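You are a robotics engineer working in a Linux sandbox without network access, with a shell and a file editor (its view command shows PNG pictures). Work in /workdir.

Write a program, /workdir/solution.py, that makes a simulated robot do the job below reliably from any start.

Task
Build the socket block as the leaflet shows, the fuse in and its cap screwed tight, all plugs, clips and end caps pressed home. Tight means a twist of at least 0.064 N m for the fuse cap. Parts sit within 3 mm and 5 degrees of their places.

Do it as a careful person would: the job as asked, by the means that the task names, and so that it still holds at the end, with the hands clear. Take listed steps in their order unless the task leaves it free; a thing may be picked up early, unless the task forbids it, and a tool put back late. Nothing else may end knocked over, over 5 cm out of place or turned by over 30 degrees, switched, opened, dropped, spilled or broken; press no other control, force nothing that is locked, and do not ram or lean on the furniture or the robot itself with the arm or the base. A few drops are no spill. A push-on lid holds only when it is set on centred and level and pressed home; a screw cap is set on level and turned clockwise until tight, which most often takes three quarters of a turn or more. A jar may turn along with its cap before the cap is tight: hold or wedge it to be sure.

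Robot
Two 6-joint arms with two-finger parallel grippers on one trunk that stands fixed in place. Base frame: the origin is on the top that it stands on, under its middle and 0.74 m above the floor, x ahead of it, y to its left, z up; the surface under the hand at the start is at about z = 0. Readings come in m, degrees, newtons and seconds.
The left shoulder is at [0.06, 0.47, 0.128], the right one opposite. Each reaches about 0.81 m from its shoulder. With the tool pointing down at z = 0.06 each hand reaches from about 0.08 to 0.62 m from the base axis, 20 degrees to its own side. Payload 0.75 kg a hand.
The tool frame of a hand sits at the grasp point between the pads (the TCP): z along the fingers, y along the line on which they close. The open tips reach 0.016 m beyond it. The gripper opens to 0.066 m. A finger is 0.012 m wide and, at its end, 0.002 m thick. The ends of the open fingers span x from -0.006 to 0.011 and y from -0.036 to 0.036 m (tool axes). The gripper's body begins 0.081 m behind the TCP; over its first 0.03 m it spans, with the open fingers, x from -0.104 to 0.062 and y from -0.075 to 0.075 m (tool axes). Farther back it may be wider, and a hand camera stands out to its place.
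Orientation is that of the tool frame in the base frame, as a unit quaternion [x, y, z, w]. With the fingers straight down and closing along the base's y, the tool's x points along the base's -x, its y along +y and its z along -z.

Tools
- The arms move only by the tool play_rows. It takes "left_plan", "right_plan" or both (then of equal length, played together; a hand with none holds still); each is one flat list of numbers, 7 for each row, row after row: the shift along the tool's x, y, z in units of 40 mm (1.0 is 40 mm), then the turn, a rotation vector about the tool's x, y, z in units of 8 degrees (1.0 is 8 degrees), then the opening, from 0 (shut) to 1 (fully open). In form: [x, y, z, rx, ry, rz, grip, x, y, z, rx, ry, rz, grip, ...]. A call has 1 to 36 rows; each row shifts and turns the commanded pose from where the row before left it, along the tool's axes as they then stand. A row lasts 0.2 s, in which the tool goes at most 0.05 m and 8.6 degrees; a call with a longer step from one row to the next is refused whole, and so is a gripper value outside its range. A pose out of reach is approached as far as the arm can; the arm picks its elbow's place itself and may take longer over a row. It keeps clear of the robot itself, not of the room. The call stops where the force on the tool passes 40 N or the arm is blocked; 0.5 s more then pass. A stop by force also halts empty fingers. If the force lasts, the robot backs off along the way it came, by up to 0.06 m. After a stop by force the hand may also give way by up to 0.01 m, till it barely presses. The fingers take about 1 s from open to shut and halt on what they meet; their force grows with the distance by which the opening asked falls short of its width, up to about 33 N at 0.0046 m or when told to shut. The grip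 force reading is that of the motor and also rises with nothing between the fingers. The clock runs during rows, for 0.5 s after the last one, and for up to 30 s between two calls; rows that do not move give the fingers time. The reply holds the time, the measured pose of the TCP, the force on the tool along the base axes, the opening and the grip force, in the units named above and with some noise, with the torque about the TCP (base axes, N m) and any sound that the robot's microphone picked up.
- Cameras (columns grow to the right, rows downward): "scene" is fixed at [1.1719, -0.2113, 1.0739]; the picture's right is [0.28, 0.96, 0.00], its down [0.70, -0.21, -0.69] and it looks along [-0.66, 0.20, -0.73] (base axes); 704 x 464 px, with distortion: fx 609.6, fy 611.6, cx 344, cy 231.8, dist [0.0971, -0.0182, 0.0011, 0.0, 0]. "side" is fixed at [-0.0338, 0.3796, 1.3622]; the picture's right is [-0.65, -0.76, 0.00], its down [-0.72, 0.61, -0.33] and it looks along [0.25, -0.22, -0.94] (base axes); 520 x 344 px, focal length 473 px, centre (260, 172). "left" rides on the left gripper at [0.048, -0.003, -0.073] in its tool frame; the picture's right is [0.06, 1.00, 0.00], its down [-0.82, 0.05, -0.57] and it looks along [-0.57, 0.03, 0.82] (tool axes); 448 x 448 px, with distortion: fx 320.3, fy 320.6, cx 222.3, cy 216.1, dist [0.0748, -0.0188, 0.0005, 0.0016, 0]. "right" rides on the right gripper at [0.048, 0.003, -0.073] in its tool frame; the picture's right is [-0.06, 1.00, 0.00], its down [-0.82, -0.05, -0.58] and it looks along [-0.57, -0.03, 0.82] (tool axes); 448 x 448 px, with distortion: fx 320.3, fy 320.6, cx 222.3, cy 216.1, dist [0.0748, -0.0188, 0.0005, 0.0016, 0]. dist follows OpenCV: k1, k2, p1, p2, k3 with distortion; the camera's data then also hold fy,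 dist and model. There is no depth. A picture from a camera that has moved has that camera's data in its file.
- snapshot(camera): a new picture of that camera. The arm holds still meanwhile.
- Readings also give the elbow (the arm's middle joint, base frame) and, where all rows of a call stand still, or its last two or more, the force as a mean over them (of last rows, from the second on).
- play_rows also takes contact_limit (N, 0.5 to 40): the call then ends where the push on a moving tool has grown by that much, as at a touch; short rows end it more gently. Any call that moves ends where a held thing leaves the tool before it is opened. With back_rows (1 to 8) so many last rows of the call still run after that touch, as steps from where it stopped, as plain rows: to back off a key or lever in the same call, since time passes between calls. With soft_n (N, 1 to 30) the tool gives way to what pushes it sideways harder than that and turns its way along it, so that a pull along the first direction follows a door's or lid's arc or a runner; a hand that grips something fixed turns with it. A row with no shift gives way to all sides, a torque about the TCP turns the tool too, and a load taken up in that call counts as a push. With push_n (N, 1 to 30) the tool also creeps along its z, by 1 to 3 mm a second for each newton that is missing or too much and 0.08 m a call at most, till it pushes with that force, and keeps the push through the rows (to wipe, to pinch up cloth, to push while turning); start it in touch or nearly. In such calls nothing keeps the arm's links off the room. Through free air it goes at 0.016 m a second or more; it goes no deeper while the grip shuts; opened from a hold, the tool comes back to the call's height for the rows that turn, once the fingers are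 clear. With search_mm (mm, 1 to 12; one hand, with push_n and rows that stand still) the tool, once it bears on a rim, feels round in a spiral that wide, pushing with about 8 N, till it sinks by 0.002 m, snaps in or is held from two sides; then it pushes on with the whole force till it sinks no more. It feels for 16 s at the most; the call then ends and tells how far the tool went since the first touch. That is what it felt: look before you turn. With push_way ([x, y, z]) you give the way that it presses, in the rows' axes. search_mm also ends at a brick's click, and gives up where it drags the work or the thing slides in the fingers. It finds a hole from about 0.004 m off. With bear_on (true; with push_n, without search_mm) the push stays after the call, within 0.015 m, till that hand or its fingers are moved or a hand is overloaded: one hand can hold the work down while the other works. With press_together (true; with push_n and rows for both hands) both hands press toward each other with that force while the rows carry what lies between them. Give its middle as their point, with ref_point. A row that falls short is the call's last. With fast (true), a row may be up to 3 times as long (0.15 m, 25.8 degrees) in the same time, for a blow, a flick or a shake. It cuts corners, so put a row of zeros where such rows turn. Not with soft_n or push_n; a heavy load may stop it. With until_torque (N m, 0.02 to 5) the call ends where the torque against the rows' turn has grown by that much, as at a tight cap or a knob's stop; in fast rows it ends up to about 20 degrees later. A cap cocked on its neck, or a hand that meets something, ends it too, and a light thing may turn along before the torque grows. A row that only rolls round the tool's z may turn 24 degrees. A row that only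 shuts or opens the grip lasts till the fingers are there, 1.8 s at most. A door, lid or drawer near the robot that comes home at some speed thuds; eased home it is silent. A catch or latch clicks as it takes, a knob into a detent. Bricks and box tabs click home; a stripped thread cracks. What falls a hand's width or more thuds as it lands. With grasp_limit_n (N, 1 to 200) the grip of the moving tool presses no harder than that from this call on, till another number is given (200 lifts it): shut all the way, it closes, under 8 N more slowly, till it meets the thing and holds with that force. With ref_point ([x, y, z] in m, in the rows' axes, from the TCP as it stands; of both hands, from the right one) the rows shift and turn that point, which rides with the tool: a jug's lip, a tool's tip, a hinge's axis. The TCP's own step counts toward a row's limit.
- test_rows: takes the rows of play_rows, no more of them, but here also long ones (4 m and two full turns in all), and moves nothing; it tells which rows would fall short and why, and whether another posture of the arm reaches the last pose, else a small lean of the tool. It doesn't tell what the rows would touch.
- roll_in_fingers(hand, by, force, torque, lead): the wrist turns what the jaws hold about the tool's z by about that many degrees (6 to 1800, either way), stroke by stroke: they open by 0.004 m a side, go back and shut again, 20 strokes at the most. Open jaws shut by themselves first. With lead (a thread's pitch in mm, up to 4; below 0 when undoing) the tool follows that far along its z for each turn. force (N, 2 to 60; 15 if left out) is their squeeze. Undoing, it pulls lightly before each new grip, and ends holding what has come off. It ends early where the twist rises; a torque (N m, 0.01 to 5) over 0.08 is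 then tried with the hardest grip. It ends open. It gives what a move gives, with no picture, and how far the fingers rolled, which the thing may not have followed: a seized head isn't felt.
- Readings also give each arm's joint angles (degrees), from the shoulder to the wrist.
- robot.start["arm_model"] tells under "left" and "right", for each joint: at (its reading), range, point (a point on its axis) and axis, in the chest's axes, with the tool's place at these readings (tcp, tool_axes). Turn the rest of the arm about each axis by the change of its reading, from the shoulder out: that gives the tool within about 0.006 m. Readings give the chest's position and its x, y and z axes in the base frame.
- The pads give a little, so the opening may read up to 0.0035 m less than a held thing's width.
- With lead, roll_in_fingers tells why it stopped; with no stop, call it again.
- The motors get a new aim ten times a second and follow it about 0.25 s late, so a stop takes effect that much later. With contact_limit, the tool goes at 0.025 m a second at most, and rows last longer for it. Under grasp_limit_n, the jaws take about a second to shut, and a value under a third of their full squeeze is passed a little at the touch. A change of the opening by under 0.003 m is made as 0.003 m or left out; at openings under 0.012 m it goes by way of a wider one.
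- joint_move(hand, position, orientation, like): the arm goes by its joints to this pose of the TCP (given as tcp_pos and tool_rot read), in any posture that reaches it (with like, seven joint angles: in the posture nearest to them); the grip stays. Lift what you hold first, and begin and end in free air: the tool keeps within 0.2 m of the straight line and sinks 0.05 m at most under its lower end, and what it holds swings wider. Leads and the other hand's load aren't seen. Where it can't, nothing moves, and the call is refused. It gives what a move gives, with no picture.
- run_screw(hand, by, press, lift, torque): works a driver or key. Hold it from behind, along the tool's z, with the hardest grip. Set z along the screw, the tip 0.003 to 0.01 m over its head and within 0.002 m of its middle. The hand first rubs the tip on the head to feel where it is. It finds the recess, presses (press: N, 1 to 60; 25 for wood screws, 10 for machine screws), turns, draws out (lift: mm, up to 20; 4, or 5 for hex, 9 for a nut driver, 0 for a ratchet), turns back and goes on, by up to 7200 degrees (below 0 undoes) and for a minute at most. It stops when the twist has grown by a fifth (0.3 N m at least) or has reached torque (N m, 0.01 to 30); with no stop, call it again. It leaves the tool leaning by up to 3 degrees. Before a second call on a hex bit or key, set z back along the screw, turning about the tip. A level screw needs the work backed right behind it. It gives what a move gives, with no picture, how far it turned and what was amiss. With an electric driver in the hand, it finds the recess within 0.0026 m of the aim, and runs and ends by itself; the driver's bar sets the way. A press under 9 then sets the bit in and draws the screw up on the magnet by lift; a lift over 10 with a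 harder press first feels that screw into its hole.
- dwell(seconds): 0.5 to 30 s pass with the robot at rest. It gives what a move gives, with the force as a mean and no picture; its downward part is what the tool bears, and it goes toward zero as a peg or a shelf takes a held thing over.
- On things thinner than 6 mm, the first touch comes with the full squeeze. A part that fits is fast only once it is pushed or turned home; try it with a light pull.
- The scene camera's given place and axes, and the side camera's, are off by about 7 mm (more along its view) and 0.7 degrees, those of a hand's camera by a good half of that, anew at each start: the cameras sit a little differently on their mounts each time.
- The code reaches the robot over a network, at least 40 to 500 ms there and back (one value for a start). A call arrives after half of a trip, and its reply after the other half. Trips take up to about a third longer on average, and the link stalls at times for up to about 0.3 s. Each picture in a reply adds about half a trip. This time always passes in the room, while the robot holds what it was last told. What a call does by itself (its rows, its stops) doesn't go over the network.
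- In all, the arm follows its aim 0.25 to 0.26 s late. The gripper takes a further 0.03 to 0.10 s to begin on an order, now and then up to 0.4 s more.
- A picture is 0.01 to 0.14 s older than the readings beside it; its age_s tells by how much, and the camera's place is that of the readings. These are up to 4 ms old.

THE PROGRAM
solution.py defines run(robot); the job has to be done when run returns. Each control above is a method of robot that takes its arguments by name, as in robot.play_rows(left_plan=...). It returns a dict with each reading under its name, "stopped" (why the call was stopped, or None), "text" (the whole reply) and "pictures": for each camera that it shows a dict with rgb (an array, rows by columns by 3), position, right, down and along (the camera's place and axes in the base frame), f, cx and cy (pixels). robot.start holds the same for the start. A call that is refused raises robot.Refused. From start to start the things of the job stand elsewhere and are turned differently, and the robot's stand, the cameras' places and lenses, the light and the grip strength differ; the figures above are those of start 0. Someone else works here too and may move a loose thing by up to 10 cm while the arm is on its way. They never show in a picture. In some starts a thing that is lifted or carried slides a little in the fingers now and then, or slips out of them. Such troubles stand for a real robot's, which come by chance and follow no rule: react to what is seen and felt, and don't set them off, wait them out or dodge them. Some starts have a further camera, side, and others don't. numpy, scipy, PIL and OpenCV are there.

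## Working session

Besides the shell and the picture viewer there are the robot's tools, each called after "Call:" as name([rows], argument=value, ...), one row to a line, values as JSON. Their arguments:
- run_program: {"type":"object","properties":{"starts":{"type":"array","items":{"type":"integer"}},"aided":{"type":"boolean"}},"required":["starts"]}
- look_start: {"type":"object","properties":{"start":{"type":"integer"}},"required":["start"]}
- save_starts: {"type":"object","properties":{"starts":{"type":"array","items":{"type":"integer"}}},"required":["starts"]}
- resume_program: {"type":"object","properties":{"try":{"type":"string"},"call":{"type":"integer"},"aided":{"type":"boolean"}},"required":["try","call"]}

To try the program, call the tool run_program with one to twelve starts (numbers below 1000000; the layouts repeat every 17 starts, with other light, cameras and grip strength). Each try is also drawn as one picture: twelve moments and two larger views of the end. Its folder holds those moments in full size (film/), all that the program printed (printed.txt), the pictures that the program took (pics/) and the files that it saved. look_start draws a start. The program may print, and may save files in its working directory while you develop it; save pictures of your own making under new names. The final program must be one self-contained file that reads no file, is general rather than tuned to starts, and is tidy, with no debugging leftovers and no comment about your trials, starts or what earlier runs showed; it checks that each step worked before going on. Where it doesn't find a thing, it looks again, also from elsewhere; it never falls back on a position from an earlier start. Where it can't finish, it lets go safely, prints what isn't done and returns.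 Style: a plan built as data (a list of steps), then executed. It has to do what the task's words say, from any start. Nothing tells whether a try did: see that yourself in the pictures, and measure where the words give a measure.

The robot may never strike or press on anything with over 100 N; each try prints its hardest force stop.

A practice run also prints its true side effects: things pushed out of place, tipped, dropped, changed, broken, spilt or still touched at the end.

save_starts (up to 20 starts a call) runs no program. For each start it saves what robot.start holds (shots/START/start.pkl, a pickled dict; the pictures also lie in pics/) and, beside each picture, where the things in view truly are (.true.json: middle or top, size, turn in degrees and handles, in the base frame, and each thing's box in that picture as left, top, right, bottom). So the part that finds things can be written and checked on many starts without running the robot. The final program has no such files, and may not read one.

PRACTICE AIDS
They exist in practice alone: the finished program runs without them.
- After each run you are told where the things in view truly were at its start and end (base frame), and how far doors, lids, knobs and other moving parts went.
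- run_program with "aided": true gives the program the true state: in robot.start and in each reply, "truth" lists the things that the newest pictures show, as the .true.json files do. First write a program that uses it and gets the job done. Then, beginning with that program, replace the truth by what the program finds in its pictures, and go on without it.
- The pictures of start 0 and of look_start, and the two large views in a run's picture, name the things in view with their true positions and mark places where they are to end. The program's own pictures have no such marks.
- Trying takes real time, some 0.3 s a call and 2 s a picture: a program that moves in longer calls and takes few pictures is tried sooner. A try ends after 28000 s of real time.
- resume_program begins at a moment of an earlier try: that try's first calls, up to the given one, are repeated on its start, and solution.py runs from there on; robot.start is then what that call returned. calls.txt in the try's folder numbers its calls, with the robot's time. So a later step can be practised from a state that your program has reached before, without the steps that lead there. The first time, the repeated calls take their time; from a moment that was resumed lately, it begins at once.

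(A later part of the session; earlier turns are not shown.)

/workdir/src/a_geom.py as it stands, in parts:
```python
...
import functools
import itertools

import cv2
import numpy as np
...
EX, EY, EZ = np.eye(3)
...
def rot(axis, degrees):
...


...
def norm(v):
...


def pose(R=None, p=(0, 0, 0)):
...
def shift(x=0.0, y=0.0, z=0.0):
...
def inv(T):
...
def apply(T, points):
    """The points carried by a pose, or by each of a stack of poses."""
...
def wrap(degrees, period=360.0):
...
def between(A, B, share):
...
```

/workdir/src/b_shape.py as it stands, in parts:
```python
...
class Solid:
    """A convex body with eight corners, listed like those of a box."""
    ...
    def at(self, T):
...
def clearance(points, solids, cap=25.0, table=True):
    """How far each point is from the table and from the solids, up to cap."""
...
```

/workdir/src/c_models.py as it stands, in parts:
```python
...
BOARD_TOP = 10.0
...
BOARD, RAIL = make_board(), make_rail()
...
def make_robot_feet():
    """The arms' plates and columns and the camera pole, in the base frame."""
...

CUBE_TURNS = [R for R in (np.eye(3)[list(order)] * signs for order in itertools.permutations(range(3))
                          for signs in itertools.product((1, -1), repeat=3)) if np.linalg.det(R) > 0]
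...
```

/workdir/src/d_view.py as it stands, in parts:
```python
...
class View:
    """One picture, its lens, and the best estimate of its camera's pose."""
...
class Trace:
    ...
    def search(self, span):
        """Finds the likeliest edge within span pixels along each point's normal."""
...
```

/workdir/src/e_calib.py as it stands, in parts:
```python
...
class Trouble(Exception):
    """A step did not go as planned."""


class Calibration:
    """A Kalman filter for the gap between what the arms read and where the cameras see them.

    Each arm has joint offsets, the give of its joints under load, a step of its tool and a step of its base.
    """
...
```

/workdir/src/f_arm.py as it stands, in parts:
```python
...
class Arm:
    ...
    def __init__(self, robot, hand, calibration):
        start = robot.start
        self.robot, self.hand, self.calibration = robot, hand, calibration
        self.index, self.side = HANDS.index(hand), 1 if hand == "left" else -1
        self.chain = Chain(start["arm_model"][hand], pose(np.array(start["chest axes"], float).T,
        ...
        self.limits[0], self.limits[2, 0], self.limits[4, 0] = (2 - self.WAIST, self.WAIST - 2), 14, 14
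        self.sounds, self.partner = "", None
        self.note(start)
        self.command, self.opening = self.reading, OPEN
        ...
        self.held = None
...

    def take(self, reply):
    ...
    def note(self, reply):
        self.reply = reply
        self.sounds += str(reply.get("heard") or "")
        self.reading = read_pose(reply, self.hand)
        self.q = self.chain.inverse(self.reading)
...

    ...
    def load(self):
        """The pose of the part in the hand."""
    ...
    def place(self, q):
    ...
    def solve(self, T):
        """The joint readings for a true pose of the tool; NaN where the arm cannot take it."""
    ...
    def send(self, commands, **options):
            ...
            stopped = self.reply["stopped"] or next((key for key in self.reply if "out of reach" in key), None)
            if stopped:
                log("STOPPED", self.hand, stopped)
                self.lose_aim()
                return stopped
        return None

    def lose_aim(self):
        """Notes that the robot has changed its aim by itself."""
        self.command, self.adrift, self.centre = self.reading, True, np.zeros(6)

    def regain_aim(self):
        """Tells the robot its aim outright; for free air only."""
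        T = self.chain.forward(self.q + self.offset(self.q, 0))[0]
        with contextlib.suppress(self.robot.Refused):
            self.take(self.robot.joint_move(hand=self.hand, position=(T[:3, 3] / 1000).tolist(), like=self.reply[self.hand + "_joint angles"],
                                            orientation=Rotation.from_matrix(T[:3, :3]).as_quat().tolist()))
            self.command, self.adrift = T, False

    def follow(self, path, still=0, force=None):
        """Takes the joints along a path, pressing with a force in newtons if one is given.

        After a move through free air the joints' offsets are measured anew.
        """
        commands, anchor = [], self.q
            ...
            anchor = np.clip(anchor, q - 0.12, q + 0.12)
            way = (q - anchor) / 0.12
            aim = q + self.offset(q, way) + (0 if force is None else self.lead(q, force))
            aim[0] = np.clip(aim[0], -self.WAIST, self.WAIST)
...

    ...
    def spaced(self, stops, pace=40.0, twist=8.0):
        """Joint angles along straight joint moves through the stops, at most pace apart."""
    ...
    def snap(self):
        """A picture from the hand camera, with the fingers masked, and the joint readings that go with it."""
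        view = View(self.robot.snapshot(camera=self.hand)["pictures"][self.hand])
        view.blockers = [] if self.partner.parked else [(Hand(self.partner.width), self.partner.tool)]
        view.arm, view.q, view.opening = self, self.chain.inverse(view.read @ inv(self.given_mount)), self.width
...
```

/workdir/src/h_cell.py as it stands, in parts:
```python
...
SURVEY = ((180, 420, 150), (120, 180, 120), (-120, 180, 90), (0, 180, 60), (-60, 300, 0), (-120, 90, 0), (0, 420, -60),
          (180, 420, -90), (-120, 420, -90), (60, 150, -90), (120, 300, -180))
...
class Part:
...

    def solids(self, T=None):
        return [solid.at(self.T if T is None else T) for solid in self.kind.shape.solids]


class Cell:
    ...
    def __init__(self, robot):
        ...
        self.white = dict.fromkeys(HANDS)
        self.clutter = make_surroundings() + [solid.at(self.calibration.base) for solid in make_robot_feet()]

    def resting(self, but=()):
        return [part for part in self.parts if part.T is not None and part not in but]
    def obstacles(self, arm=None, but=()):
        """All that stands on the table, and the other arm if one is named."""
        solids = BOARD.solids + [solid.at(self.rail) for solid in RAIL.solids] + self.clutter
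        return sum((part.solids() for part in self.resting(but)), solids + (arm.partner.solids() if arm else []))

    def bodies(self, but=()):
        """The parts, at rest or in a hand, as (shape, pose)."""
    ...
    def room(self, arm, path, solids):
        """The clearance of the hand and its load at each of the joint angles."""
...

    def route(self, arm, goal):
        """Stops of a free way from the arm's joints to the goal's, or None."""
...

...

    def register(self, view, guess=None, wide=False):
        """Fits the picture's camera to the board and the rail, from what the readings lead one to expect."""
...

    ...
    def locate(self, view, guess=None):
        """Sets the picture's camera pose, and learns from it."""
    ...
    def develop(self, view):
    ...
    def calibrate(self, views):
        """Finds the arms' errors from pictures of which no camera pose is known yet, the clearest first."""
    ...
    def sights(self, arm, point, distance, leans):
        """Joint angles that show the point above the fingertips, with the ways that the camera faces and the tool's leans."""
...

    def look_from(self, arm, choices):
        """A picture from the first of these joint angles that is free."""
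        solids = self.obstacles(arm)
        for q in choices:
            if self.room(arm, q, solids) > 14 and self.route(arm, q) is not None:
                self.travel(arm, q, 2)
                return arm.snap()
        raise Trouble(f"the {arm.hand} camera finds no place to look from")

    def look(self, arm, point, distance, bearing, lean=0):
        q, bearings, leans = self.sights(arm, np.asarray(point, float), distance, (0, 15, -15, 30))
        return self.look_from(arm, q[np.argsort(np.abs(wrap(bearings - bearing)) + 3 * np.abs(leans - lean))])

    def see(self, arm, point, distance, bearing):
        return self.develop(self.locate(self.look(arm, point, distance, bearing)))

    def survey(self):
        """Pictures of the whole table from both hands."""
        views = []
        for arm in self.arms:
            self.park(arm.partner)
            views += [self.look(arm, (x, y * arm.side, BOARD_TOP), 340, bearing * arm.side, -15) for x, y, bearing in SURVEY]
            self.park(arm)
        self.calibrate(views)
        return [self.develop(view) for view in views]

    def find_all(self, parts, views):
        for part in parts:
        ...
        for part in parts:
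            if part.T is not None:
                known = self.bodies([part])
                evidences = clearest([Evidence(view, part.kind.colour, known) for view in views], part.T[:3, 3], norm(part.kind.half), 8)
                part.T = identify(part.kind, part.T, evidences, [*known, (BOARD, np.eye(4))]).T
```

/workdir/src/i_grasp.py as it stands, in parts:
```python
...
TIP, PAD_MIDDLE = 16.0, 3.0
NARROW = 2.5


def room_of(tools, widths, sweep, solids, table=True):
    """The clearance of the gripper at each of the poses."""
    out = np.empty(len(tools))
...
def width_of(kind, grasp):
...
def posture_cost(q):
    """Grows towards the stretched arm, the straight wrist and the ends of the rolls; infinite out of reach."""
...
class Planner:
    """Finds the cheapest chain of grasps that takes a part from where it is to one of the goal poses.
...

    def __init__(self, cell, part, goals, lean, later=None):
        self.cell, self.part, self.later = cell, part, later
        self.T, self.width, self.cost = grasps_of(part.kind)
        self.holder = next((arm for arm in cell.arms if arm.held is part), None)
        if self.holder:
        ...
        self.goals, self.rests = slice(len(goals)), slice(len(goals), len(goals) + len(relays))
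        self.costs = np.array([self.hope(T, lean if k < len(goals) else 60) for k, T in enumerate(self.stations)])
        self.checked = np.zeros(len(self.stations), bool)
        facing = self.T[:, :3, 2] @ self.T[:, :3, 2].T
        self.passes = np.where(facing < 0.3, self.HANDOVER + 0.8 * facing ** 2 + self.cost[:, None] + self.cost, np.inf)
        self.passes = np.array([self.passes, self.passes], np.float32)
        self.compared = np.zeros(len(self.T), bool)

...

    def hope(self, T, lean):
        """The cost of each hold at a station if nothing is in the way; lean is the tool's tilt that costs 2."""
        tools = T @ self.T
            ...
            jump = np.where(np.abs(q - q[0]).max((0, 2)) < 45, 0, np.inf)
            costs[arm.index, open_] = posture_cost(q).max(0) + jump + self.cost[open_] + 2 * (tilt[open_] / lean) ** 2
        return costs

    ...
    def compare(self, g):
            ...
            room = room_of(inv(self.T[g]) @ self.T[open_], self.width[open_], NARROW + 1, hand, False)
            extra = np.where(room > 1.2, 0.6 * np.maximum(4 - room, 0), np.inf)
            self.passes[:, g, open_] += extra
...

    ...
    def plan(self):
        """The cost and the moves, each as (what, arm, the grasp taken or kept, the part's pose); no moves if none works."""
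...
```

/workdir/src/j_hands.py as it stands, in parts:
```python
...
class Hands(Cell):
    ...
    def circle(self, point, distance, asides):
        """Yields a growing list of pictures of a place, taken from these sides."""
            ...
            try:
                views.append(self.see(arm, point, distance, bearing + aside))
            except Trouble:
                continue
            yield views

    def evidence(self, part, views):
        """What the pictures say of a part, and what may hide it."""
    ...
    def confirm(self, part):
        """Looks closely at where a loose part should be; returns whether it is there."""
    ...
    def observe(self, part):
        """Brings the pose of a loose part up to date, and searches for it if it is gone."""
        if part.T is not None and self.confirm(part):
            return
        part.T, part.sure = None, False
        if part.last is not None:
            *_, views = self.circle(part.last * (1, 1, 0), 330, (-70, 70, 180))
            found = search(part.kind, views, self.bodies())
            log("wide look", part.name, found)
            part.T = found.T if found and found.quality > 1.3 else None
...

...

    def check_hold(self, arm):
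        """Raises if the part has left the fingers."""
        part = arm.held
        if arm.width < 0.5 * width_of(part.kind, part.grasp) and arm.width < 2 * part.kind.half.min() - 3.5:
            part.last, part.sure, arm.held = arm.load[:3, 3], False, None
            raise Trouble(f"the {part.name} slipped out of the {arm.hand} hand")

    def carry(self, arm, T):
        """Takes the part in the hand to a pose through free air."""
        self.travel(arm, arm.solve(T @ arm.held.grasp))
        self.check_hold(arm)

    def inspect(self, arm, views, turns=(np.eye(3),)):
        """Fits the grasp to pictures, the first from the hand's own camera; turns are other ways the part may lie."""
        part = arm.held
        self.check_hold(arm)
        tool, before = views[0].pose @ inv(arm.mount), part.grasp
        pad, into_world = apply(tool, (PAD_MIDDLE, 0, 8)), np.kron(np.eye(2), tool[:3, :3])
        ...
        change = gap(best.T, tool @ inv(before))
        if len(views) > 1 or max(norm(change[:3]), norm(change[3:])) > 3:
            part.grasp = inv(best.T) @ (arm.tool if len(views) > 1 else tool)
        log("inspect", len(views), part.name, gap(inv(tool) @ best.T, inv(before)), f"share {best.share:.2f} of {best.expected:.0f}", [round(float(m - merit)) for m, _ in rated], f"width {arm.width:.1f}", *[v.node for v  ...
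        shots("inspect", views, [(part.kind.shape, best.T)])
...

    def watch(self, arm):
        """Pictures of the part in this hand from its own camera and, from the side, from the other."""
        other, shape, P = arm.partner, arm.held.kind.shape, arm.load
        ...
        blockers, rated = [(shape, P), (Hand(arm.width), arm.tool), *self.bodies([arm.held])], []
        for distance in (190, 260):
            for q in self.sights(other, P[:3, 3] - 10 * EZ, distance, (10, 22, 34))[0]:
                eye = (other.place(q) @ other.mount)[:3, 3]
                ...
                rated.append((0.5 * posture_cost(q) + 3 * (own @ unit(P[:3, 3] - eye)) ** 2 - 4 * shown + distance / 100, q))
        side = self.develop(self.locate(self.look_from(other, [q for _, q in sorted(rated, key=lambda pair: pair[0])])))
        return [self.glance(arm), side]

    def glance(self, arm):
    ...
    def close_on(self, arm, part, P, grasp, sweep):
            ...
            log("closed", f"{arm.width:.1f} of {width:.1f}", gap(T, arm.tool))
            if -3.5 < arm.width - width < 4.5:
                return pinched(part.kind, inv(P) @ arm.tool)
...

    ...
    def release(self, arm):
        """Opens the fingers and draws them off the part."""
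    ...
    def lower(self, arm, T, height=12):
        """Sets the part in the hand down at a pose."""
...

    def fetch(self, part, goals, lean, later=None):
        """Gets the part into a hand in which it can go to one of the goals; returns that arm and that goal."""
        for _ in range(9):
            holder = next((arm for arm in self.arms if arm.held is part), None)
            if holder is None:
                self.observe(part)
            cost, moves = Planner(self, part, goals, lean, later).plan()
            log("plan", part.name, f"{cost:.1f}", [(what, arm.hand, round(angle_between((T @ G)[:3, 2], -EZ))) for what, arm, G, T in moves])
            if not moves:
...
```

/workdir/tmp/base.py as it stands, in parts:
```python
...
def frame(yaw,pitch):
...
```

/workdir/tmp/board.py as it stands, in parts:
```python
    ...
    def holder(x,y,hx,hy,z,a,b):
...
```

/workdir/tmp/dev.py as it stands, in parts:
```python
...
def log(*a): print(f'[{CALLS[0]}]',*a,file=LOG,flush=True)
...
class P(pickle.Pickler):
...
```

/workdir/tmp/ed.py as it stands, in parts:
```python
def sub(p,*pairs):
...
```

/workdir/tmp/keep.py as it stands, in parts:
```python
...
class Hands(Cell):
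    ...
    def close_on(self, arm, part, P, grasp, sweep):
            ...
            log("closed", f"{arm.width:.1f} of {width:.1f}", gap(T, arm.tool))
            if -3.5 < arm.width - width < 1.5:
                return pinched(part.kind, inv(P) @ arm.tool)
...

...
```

View /workdir/tmp/a.png

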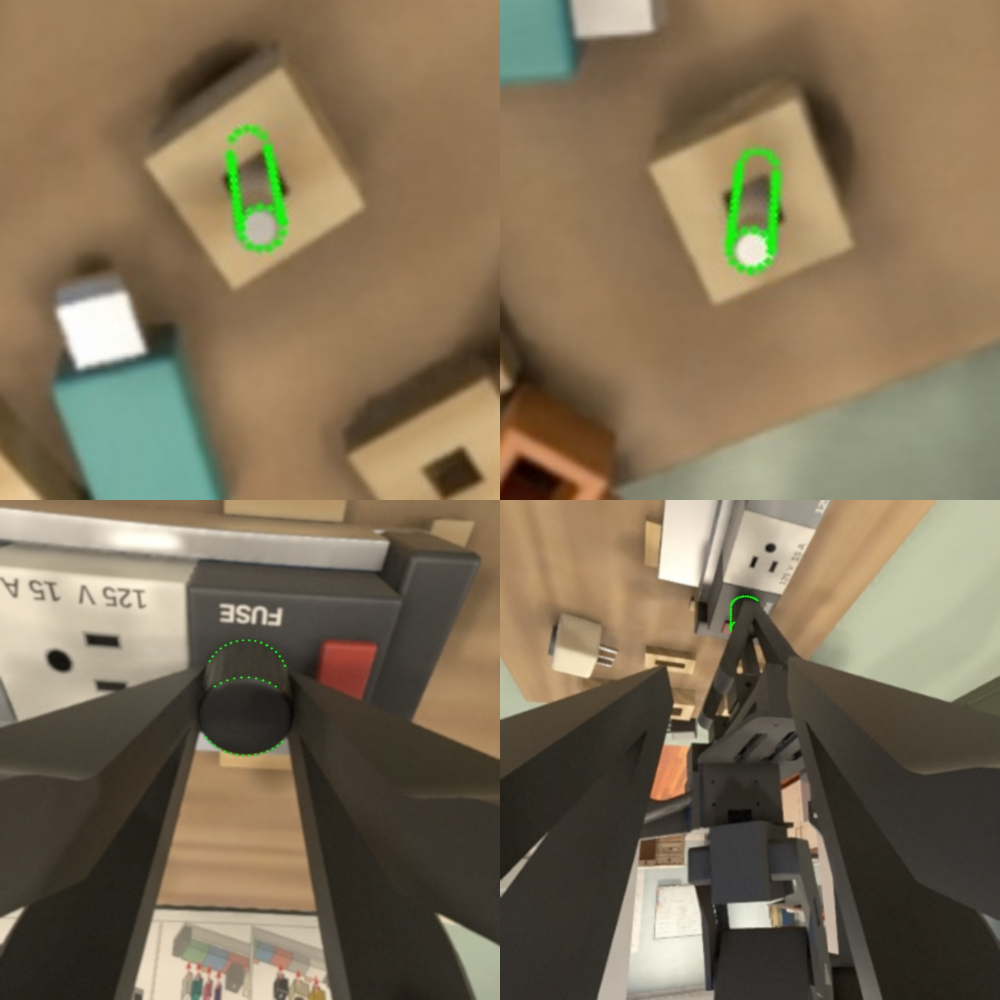

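```bash
cd /workdir; cat tmp/ed.py; cat > tmp/e2.py <<'E'
exec(open('/workdir/tmp/ed.py').read())
sub('src/c_models.py',
('''CUBE_TURNS = [''','''def make_keep_outs():
    """The room round each shoulder that the robot keeps its hands out of, in the base frame."""
    rim = [(120 * np.cos(a), 120 * np.sin(a)) for a in np.radians(np.arange(15, 360, 30))]
    return [Solid([(60 + x, y + side, z) for x, y in rim for z in (0, 190)]) for side in (-470, 470)]


CUBE_TURNS = ['''))
sub('src/f_arm.py',
('''        self.sounds, self.partner = "", None
''','''        self.sounds, self.partner = collections.Counter(), None
'''),
('''        self.sounds += str(reply.get("heard") or "")
''','''        self.sounds.update(re.findall("snap|pop|crack", str(reply.get("heard"))))
'''),
('''            if stopped:
                log("STOPPED", self.hand, stopped)
                self.lose_aim()
                return stopped
        return None

    def lose_aim(self):
        """Notes that the robot has changed its aim by itself."""
        self.command, self.adrift, self.centre = self.reading, True, np.zeros(6)
''','''            if stopped:
                log("STOPPED", self.hand, stopped)
                self.lose_aim()
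            self.check_hold("left the tool" in str(stopped))
            self.partner.check_hold()
            if stopped:
                return stopped
        return None

    def check_hold(self, gone=False):
        """Raises if a part has left the shut fingers."""
        part = self.held
        if part is not None and self.opening == 0 and (gone or self.width < 0.55 * 2 * part.kind.half.min()):
            part.lose(self.load)
            self.held = None
            raise Slip(f"the {part.name} slipped out of the {self.hand} hand")

    def lose_aim(self):
        """Notes that the robot may have changed the aims of both arms by itself."""
        for arm in (self, self.partner):
            arm.command, arm.adrift, arm.centre = arm.reading, True, np.zeros(6)
'''),
('''    def follow(self, path, still=0, force=None):
        """Takes the joints along a path, pressing with a force in newtons if one is given.

        After a move through free air the joints' offsets are measured anew.
''','''    def follow(self, path, still=0, force=None, against_play=1):
        """Takes the joints along a path, pressing with a force in newtons if one is given.

        against_play tells which joints are helped over their friction. After a move through free air the
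        joints' offsets are measured anew.
'''),
("way = (q - anchor) / 0.12\n","way = against_play * (q - anchor) / 0.12\n"),
('''        view = View(self.robot.snapshot(camera=self.hand)["pictures"][self.hand])
''','''        self.take(self.robot.snapshot(camera=self.hand))
        self.check_hold()
        self.partner.check_hold()
        view = View(self.reply.pop("pictures")[self.hand])
'''))
sub('src/a_geom.py',("import itertools\n","import itertools\nimport re\n"))
sub('src/e_calib.py',('''    """A step did not go as planned."""

''','''    """A step did not go as planned."""


class Slip(Trouble):
    """A part has left the fingers."""

'''))
sub('src/h_cell.py',
('''    def solids(self, T=None):
        return [solid.at(self.T if T is None else T) for solid in self.kind.shape.solids]
''','''    def solids(self):
        return [solid.at(self.T) for solid in self.kind.shape.solids]

    def lose(self, T):
        """Notes that the part was last at T and is no longer known to be anywhere."""
        self.last, self.T, self.sure, self.placed = T[:3, 3], None, False, False
'''),
('''make_robot_feet()]
''','''make_robot_feet()]
        self.keep_outs = [solid.at(self.calibration.base) for solid in make_keep_outs()]
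'''),
("for solid in RAIL.solids] + self.clutter\n","for solid in RAIL.solids] + self.clutter + self.keep_outs\n"))
between('src/h_cell.py','    def route(','    def register(','''    def detours(self, arm, tools, many):
        """Yields stops to go by between two poses of the tool, the plainest first."""
        yield []
        for lift in (25, 60, 110, 170):
            a, b = (arm.solve(shift(z=tools[:, 2, 3].max() + lift - T[2, 3]) @ T) for T in tools)
            yield from ([a], [b], [a, b])
        (a, b), rest = arm.solve(tools @ shift(z=-60)), self.rest(arm)
        yield from ([a], [b], [a, b], [rest], [a, rest], [rest, b], [a, rest, b])
        for steps in np.random.default_rng(0).uniform((-90, -90, 0), (90, 90, 150), (150 * many, 2, 3)):
            yield [arm.solve(shift(*step) @ T @ shift(z=-25)) for step, T in zip(steps, tools)]

    def route(self, arm, goal, margin=14, many=False):
        """Stops of a free way from the arm's joints to the goal's, or None."""
        solids = self.obstacles(arm)
        ends = np.array([arm.q, goal])
        tools = arm.place(ends)
        wanted = np.minimum(self.room(arm, ends, solids) - 1, margin)
        for vias in self.detours(arm, tools, many):
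            stops = [arm.q, *vias, goal]
            if not np.isnan(stops).any():
                path = arm.spaced(stops, 16, 7)
                away = np.linalg.norm(arm.place(path)[:, None, :3, 3] - tools[:, :3, 3], axis=2)
                if (self.room(arm, path, solids) > np.minimum((wanted + 0.15 * away).min(1), margin)).all():
                    return stops
        return None

    def travel(self, arm, goal, still=1):
        """Takes an arm to joint angles through free air; the other arm makes way if it can."""
        if np.isnan(goal).any():
            raise Trouble(f"the {arm.hand} arm does not reach")
        for _ in range(2):
            if arm.adrift:
                arm.regain_aim()
            stops, other = self.route(arm, goal), arm.partner
            if stops is None and not other.parked and other.held is None and self.route(other, self.rest(other)):
                self.park(other)
                stops = self.route(arm, goal)
            stops = stops or self.route(arm, goal, 14, True) or self.route(arm, goal, 5, True)
            if stops is None:
                raise Trouble(f"no free way for the {arm.hand} arm")
            if arm.follow(arm.spaced(stops), still):
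                raise Trouble(f"the {arm.hand} arm met something")
            if np.abs(arm.q - goal).max() < 4:
                return
            log("ADRIFT", arm.hand, arm.q - goal)
            arm.adrift, arm.centre = True, np.zeros(6)
        raise Trouble(f"the {arm.hand} arm does not get where it is sent")

    def rest(self, arm):
        return np.array([-22.0 * arm.side, -88, 80, 0, 98, 0])

    def park(self, arm):
        if not arm.parked:
            self.travel(arm, self.rest(arm), 0)
            arm.parked = True

''')
between('src/h_cell.py','    def look_from(','    def find_all(','''    def look_from(self, arm, choices):
        """A picture from the first of these joint angles that is free, or None."""
        solids = self.obstacles(arm)
        for q in itertools.islice((q for q in choices if self.room(arm, q, solids) > 14), 25):
            if self.route(arm, q) is not None:
                self.travel(arm, q, 2)
                return arm.snap()
        return None

    def look(self, arm, point, distance, bearing, lean=0):
        q, bearings, leans = self.sights(arm, np.asarray(point, float), distance, (0, 15, -15, 30, 45))
        return self.look_from(arm, q[np.argsort(np.abs(wrap(bearings - bearing)) + 3 * np.abs(leans - lean))])

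    def survey(self):
        """Pictures of the whole table from both hands."""
        views = []
        for arm in self.arms:
            self.park(arm.partner)
            views += filter(None, [self.look(arm, (x, y * arm.side, BOARD_TOP), 340, bearing * arm.side, -15) for x, y, bearing in SURVEY])
            self.park(arm)
        self.calibrate(views)
        return [self.develop(view) for view in views]

''')
E
python3 tmp/e2.py; grep -n "snapshot" runs/021_start0/calls.txt | head -2; python3 - <<'E'
import pickle
d=pickle.load(open('/workdir/runs/004_start0/'+sorted(f for f in __import__('os').listdir('/workdir/runs/004_start0') if f.endswith('.pkl'))[0],'rb'))
print(type(d), d.keys() if hasattr(d,'keys') else [type(x) for x in d])
E
grep -n "snapshot" tmp/base.py tmp/x_survey.py
```

```text
def sub(p,*pairs):
    p='/workdir/'+p; s=open(p).read()
    for a,b in pairs:
        assert s.count(a)==1,(p,a,s.count(a)); s=s.replace(a,b)
    open(p,'w').write(s)
def between(p,a,b,new):
    p='/workdir/'+p; s=open(p).read(); assert s.count(a)==1,(p,a,s.count(a)); i=s.index(a); j=s.index(b,i+1) if b else len(s)
    open(p,'w').write(s[:i]+new+s[j:])
3:3 12.4 s snapshot
5:5 14.9 s snapshot
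<class 'dict'> dict_keys(['cam', 'pic', 'read', 'truth', 'cmd'])
tmp/base.py:33:        r=s.r.snapshot(camera=h)
tmp/x_survey.py:4:    r=self.robot.snapshot(camera=self.hand); pic=r['pictures'][self.hand]
tmp/x_survey.py:20:    pickle.dump(dict(views=out,start={k:v for k,v in robot.start.items()},mounts=[a.mount for a in cell.arms],base=cell.calibration.base,state=cell.calibration.state,scene=robot.snapshot(camera='scene')['pictures']['scene']),open('survey.pkl','wb'))
```

```bash
cd /workdir; sed -n 28,40p tmp/base.py; sed -n 1,10p tmp/x_survey.py; python3 - <<'E'
import pickle,glob
d=pickle.load(open(sorted(glob.glob('/workdir/runs/004_start0/*.pkl'))[0],'rb'))
print(d['read'].keys())
d=pickle.load(open('/workdir/runs/010_start0/survey.pkl','rb')); print(d.keys(), d['views'][0].keys() if isinstance(d['views'][0],dict) else type(d['views'][0]))
E
cat tmp/t9.py | head -40
```

```text
    def go(s,h,p,R,g=1,**kw):
        r=s.r.play_rows(**{h+'_plan':rows(*s.cmd[h],np.array(p),R,g)},**kw); s.upd(h,r,p,R); return r
    def jm(s,h,p,R):
        r=s.r.joint_move(hand=h,position=list(map(float,p)),orientation=list(Rot.from_matrix(R).as_quat())); s.upd(h,r,p,R); return r
    def snap(s,h):
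        r=s.r.snapshot(camera=h)
        cv2.imwrite(f'v{s.k}.png',r['pictures'][h]['rgb'][:,:,::-1])
        pickle.dump(dict(cam=h,pic=r['pictures'][h],read={k:v for k,v in s.last.items() if k!='pictures'},truth=r.get('truth'),cmd=s.cmd.get(h)),open(f'v{s.k}.pkl','wb'))
        s.k+=1
    def look(s,h,tgt,dist,yaw,lean=0):
        # camera axis through tgt; yaw = heading of the camera, lean = tool lean (negative: camera more vertical)
        R=E('z',yaw)@E('y',-lean)@DOWN
        cam=np.array([0.048,0,-0.073]);ax=np.array([-0.57,0,0.82])
import pickle,time
np.set_printoptions(precision=2,suppress=True,linewidth=170)
def snap(self):
    r=self.robot.snapshot(camera=self.hand); pic=r['pictures'][self.hand]
    view=View(pic); view.arm,view.q,view.opening=self,self.chain.inverse(view.read@inv(self.given_mount)),self.width
    view.mask_fingers(self.mount,self.width); view.pic=pic; view.truth=r.get('truth'); return view
Arm.snap=snap
SURVEY = ((180, 420, 150), (120, 180, 120), (-120, 180, 90), (0, 180, 60), (-60, 300, 0), (-120, 90, 0), (0, 420, -60),
          (180, 420, -90), (-120, 420, -90), (60, 150, -90), (120, 300, -180))
def run(robot):
dict_keys(['stopped', 'text', 'time', 'left_tcp_pos', 'left_tool_rot', 'left_ft_force', 'left_moment', 'left_width', 'left_gripper_force', 'left_joint angles', 'left_elbow', 'right_tcp_pos', 'right_tool_rot', 'right_ft_force', 'right_moment', 'right_width', 'right_gripper_force', 'right_joint angles', 'right_elbow', "right joints allow a turn about the tool's z of", 'chest position', 'chest axes', 'truth'])
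dict_keys(['views', 'start', 'mounts', 'base', 'state', 'scene']) dict_keys(['hand', 'pic', 'q', 'width', 'pose', 'trusted', 'truth'])
exec(open("/workdir/tmp/data.py").read()); use("t4")
res={**pickle.load(open('tmp/seedA.pkl','rb')),**pickle.load(open('tmp/seedB.pkl','rb'))}
V={s:survey(s)[1][:22] for s in res}
def build(P): return {'t':body((P['a'],P['b'],P['c']),P['r']).box((-P['x'],-P['y']+P['o'],-P['c']-P['l']),(P['x'],P['y']+P['o'],-P['c'])).done()}
for name,P in (('teal stick',dict(a=10,b=7,c=16.7,r=2.2,x=5.8,y=3.8,l=10.8,o=0)),('pink stick',dict(a=12,b=5,c=17,r=2.2,x=6,y=2.2,l=9,o=0)),('purple stick',dict(a=9,b=4.5,c=20,r=2.2,x=6,y=2.2,l=9,o=0)),('white stick',dict(a=13,b=5.5,c=22.7,r=2.2,x=7,y=1.8,l=9,o=0))):
    terms=[]; nodes={}
    for s,parts in res.items():
        T=[p[1] for p in parts if p[0]==name][0]; nodes[s]=Node(T,LOOSE)
        for v in V[s]:
            px,d=v.project(T[:3,3]); v.others=[(KINDS[p[0]].shape,p[1]) for p in parts if p[0]!=name]+[(BOARD,np.eye(4))]
            if v.shows(px) and d>30: terms.append((v,Node(v.pose),'t',nodes[s]))
    P,tr=bundle(build,P,{'*':2,'o':0},terms,(4,3,2,2),lambda v:v.others)
    print(name,np.array([n.T[:3,3] for n in nodes.values()]).round(1)[:,2])
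# top textures
ims=[]
for name in ('charger module','data module','switch module','white outlet','grey outlet','red outlet','outlet tester','plug timer','phone charger'):
    k=KINDS[name]; G=np.stack(np.meshgrid(np.arange(-25,25,.25),-np.arange(-25,25,.25)),-1); G=np.concatenate([G,np.full((200,200,1),k.half[2]+(3.7 if name=='plug timer' else 0))],-1); acc=0;n=0
    for s,parts in res.items():
        T=[p[1] for p in parts if p[0]==name][0]
        tr=[x for x in TRUTH[s] if x[0]==TN.get(name,name)][0]
        if abs(wrap(heading(T[:3,0])-tr[2]))>150: T=T@pose(HALF_TURN)
        if abs(wrap(heading(T[:3,0])-tr[2]))>10: continue
        for v in V[s]:
            px,d=v.project(apply(T,G))
            if v.shows(px).all() and d.min()>30 and unit(v.pose[:3,3]-T[:3,3])@T[:3,2]>0.6: acc=acc+v.sample(px); n+=1
    ims.append(np.uint8(acc/n)[:,:,::-1] if n else np.zeros((200,200,3),np.uint8))
mont(ims,5)
```

```bash
cd /workdir; cat > tmp/e3.py <<'E'
exec(open('/workdir/tmp/ed.py').read())
sub('src/f_arm.py',
('''        self.take(self.robot.snapshot(camera=self.hand))
        self.check_hold()
        self.partner.check_hold()
        view = View(self.reply.pop("pictures")[self.hand])
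''','''        reply = self.robot.snapshot(camera=self.hand)
        view = View(reply["pictures"][self.hand])
'''))
sub('src/i_grasp.py',
('''NARROW = 2.5
''','''NARROW = 2.5
# The tool's tilt that costs as much as half a hand-over, and the elbow's bend below which a pose costs more.
Needs = collections.namedtuple("Needs", "lean bend")
CASUAL = Needs(60, 0)
'''),
('''    def __init__(self, cell, part, goals, lean, later=None):''','''    def __init__(self, cell, part, goals, needs, later=None):'''),
('''self.hope(T, lean if k < len(goals) else 60)''','''self.hope(T, needs if k < len(goals) else CASUAL)'''),
('''        facing = self.T[:, :3, 2] @ self.T[:, :3, 2].T
        self.passes = np.where(facing < 0.3, self.HANDOVER + 0.8 * facing ** 2 + self.cost[:, None] + self.cost, np.inf)
''','''        abreast, facing = (self.T[:, :3, k] @ self.T[:, :3, k].T for k in (1, 2))
        self.passes = np.where(facing < 0.3, self.HANDOVER + 0.8 * facing ** 2 + 0.6 * abreast ** 2 + self.cost[:, None] + self.cost, np.inf)
'''),
('''    def hope(self, T, lean):
        """The cost of each hold at a station if nothing is in the way; lean is the tool's tilt that costs 2."""''',
'''    def hope(self, T, needs):
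        """The cost of each hold at a station if nothing is in the way."""'''),
('''            costs[arm.index, open_] = posture_cost(q).max(0) + jump + self.cost[open_] + 2 * (tilt[open_] / lean) ** 2
''','''            strain = (np.nan_to_num(np.maximum(needs.bend - q[0, :, 2], 0)) / 7) ** 2 + 2 * (tilt[open_] / needs.lean) ** 2
            costs[arm.index, open_] = posture_cost(q).max(0) + jump + self.cost[open_] + strain
'''),
("extra = np.where(room > 1.2, 0.6 * np.maximum(4 - room, 0), np.inf)","extra = np.where(room > 2.0, 0.7 * np.maximum(5.5 - room, 0), np.inf)"))
sub('src/j_hands.py',
('''            try:
                views.append(self.see(arm, point, distance, bearing + aside))
            except Trouble:
                continue
            yield views
''','''            view = self.look(arm, point, distance, bearing + aside)
            if view is not None:
                views.append(self.develop(self.locate(view)))
                yield views

    def look_round(self, point, distance, asides):
        views = list(self.circle(point, distance, asides))
        return views[-1] if views else []
'''),
('''        if part.T is not None and self.confirm(part):
            return
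        part.T, part.sure = None, False
        if part.last is not None:
            *_, views = self.circle(part.last * (1, 1, 0), 330, (-70, 70, 180))
            found = search(part.kind, views, self.bodies())
''','''        if part.T is not None:
            if self.confirm(part):
                return
            part.lose(part.T)
        if part.last is not None:
            views = self.look_round(part.last * (1, 1, 0), 330, (-70, 70, 180))
            found = search(part.kind, views, self.bodies())
'''),
('''    def check_hold(self, arm):
        """Raises if the part has left the fingers."""
        part = arm.held
        if arm.width < 0.5 * width_of(part.kind, part.grasp) and arm.width < 2 * part.kind.half.min() - 3.5:
            part.last, part.sure, arm.held = arm.load[:3, 3], False, None
            raise Trouble(f"the {part.name} slipped out of the {arm.hand} hand")

''',''),
('''        self.travel(arm, arm.solve(T @ arm.held.grasp))
        self.check_hold(arm)
''','''        self.travel(arm, arm.solve(T @ arm.held.grasp))
'''),
('''    def inspect(self, arm, views, turns=(np.eye(3),)):
        """Fits the grasp to pictures, the first from the hand's own camera; turns are other ways the part may lie."""
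        part = arm.held
        self.check_hold(arm)
''','''    def inspect(self, arm, views, turns=(np.eye(3),), exact=False):
        """Fits the grasp to pictures, the first from the hand's own camera; turns are other ways the part may lie.

        Unless it is to be exact, a grasp is only changed where the part has clearly slid.
        """
        part = arm.held
'''),
('''        if len(views) > 1 or max(norm(change[:3]), norm(change[3:])) > 3:
            part.grasp = inv(best.T) @ (arm.tool if len(views) > 1 else tool)
''','''        if exact or max(norm(change[:3]), norm(change[3:])) > 3:
            part.grasp = inv(best.T) @ (arm.tool if exact else tool)
'''),
('''from the side, from the other."""''','''where it finds a place, from the other."""'''),
('''        for distance in (190, 260):
            for q in self.sights(other, P[:3, 3] - 10 * EZ, distance, (10, 22, 34))[0]:''','''        for distance in (190, 260, 330):
            for q in self.sights(other, P[:3, 3] - 10 * EZ, distance, (10, 22, 34, 46, 58))[0]:'''),
('''        side = self.develop(self.locate(self.look_from(other, [q for _, q in sorted(rated, key=lambda pair: pair[0])])))
        return [self.glance(arm), side]
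''','''        side = self.look_from(other, [q for _, q in sorted(rated, key=lambda pair: pair[0])])
        sides = [] if side is None else [self.develop(self.locate(side))]
        return [self.glance(arm), *sides]
'''),
("if -3.5 < arm.width - width < 4.5:","if -3.5 < arm.width - width < 1.5:"),
('''    def fetch(self, part, goals, lean, later=None):''','''    def holder(self, part):
        return next((arm for arm in self.arms if arm.held is part), None)

    def set_aside(self, arm):
        """Puts the part in the hand down as it hangs, on a free place of the table."""
        part, solids = arm.held, self.obstacles()
        self.park(arm.partner)
        height = arm.load[2, 3] - apply(arm.load, part.kind.skin)[:, 2].min()
        places = np.array([pose(rot(EZ, yaw) @ arm.load[:3, :3], (x, y, height + level + 1)) for x, level in ((-160, 0), (-78, BOARD_TOP))
                           for y in range(-300, 301, 50) for yaw in range(0, 360, 30)])
        q = arm.solve(places @ part.grasp)
        cost = posture_cost(q) + posture_cost(arm.solve(shift(z=30) @ places @ part.grasp)) + np.abs(places[:, 1, 3]) / 150
        cost += 0.2 * np.maximum(40 - clearance(places[:, :3, 3] + 30 * EZ, solids, 40), 0)
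        for k in np.argsort(cost)[:60]:
            if np.isfinite(cost[k]) and self.room(arm, q[k], solids) > 0.5:
                self.lower(arm, places[k])
                self.release(arm)
                part.lose(part.T)
                return
        raise Trouble(f"no place to put the {part.name} down")

    def fetch(self, part, goals, needs, later=None):'''),
('''            holder = next((arm for arm in self.arms if arm.held is part), None)
            if holder is None:
                self.observe(part)
            cost, moves = Planner(self, part, goals, lean, later).plan()
''','''            if self.holder(part) is None:
                self.observe(part)
            cost, moves = Planner(self, part, goals, needs, later).plan()
'''))
sub('src/i_grasp.py',('''next((arm for arm in cell.arms if arm.held is part), None)''','''cell.holder(part)'''))
E
python3 tmp/e3.py; cat tmp/p1.py
```

```text
exec(open("/workdir/tmp/data.py").read())
res={**pickle.load(open('tmp/seedA.pkl','rb')),**pickle.load(open('tmp/seedB.pkl','rb'))}
def offline(s):
    d=pickle.load(open(f'/workdir/runs/01{0 if s<6 else 1}_start{s}/survey.pkl','rb'))
    class R: start=d['start']
    global find_base,find_mount
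    find_base=lambda v:d['base']; find_mount=lambda v,g,w:Node(g)
    cell=Cell(R); cell.calibration.state=d['state']
    for a,m in zip(cell.arms,d['mounts']): a.mount=m
    for n,T,_,_ in res[s]: p=Part(n); p.T=T; cell.parts.append(p)
    p=Part('fuse'); p.T=shift(60,-375,28); cell.parts.append(p)
    return cell
def H(x,y,z,yaw=0): return shift(x,y,z)@turn(EZ,yaw)
STEPS=[('end cap',H(0,160,33.9,90))]+[(n,H(0,125-50*i,38,-90)) for i,n in enumerate(['switch module','white outlet','grey outlet','red outlet','charger module','data module'])]+[('end cap',H(0,-160,33.9,90)),('fuse',H(0,115,52)),('fuse cap',H(0,115,68)),('clip',H(47,75,27.9,90)),('clip',H(47,-75,27.9,90)),('outlet tester',H(0,75,79)),('plug timer',H(0,25,75)),('phone charger',H(0,-25,77)),('purple stick',H(0,-63,78)),('pink stick',H(0,-87,75)),('teal stick',H(0,-113,76.6)),('white stick',H(0,-137,80.7))]
if __name__=='__main__':
  for s in map(int,sys.argv[1:]):
    cell=offline(s); line=[]; t=time.time()
    for n,home in STEPS:
        k=KINDS[n]; goal=H(0,-180,38,-90) if k.stands else shift(z=8)@home if n=='fuse' else home
        goals=[goal@turn(EZ,a)@pose(S) for S in k.same for a in (range(0,360,30) if k.is_round else (0,))]
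        best=min(((Planner(cell,p,goals,k.tip+25,25).plan(),p) for p in cell.parts if p.name==n and not p.placed),key=lambda x:x[0][0])
        (c,moves),p=best; p.T=home; p.placed=True
        line.append(n.split()[0][:4]+(n.split()[-1][:1])+f'={c:.0f}:'+''.join({'pick':a.hand[0].upper(),'put':'_','pass':'>','fit':'!'}[w]+(f'{angle_between((T@G)[:3,2],-EZ):.0f}'.replace('0','',1) if False else (f'{angle_between((T@G)[:3,2],-EZ):.0f}' if w in('pick','fit') and angle_between((T@G)[:3,2],-EZ)>10 else '')) for w,a,G,T in moves))
    print(s,f'{time.time()-t:.0f}s',' '.join(line),flush=True)
```

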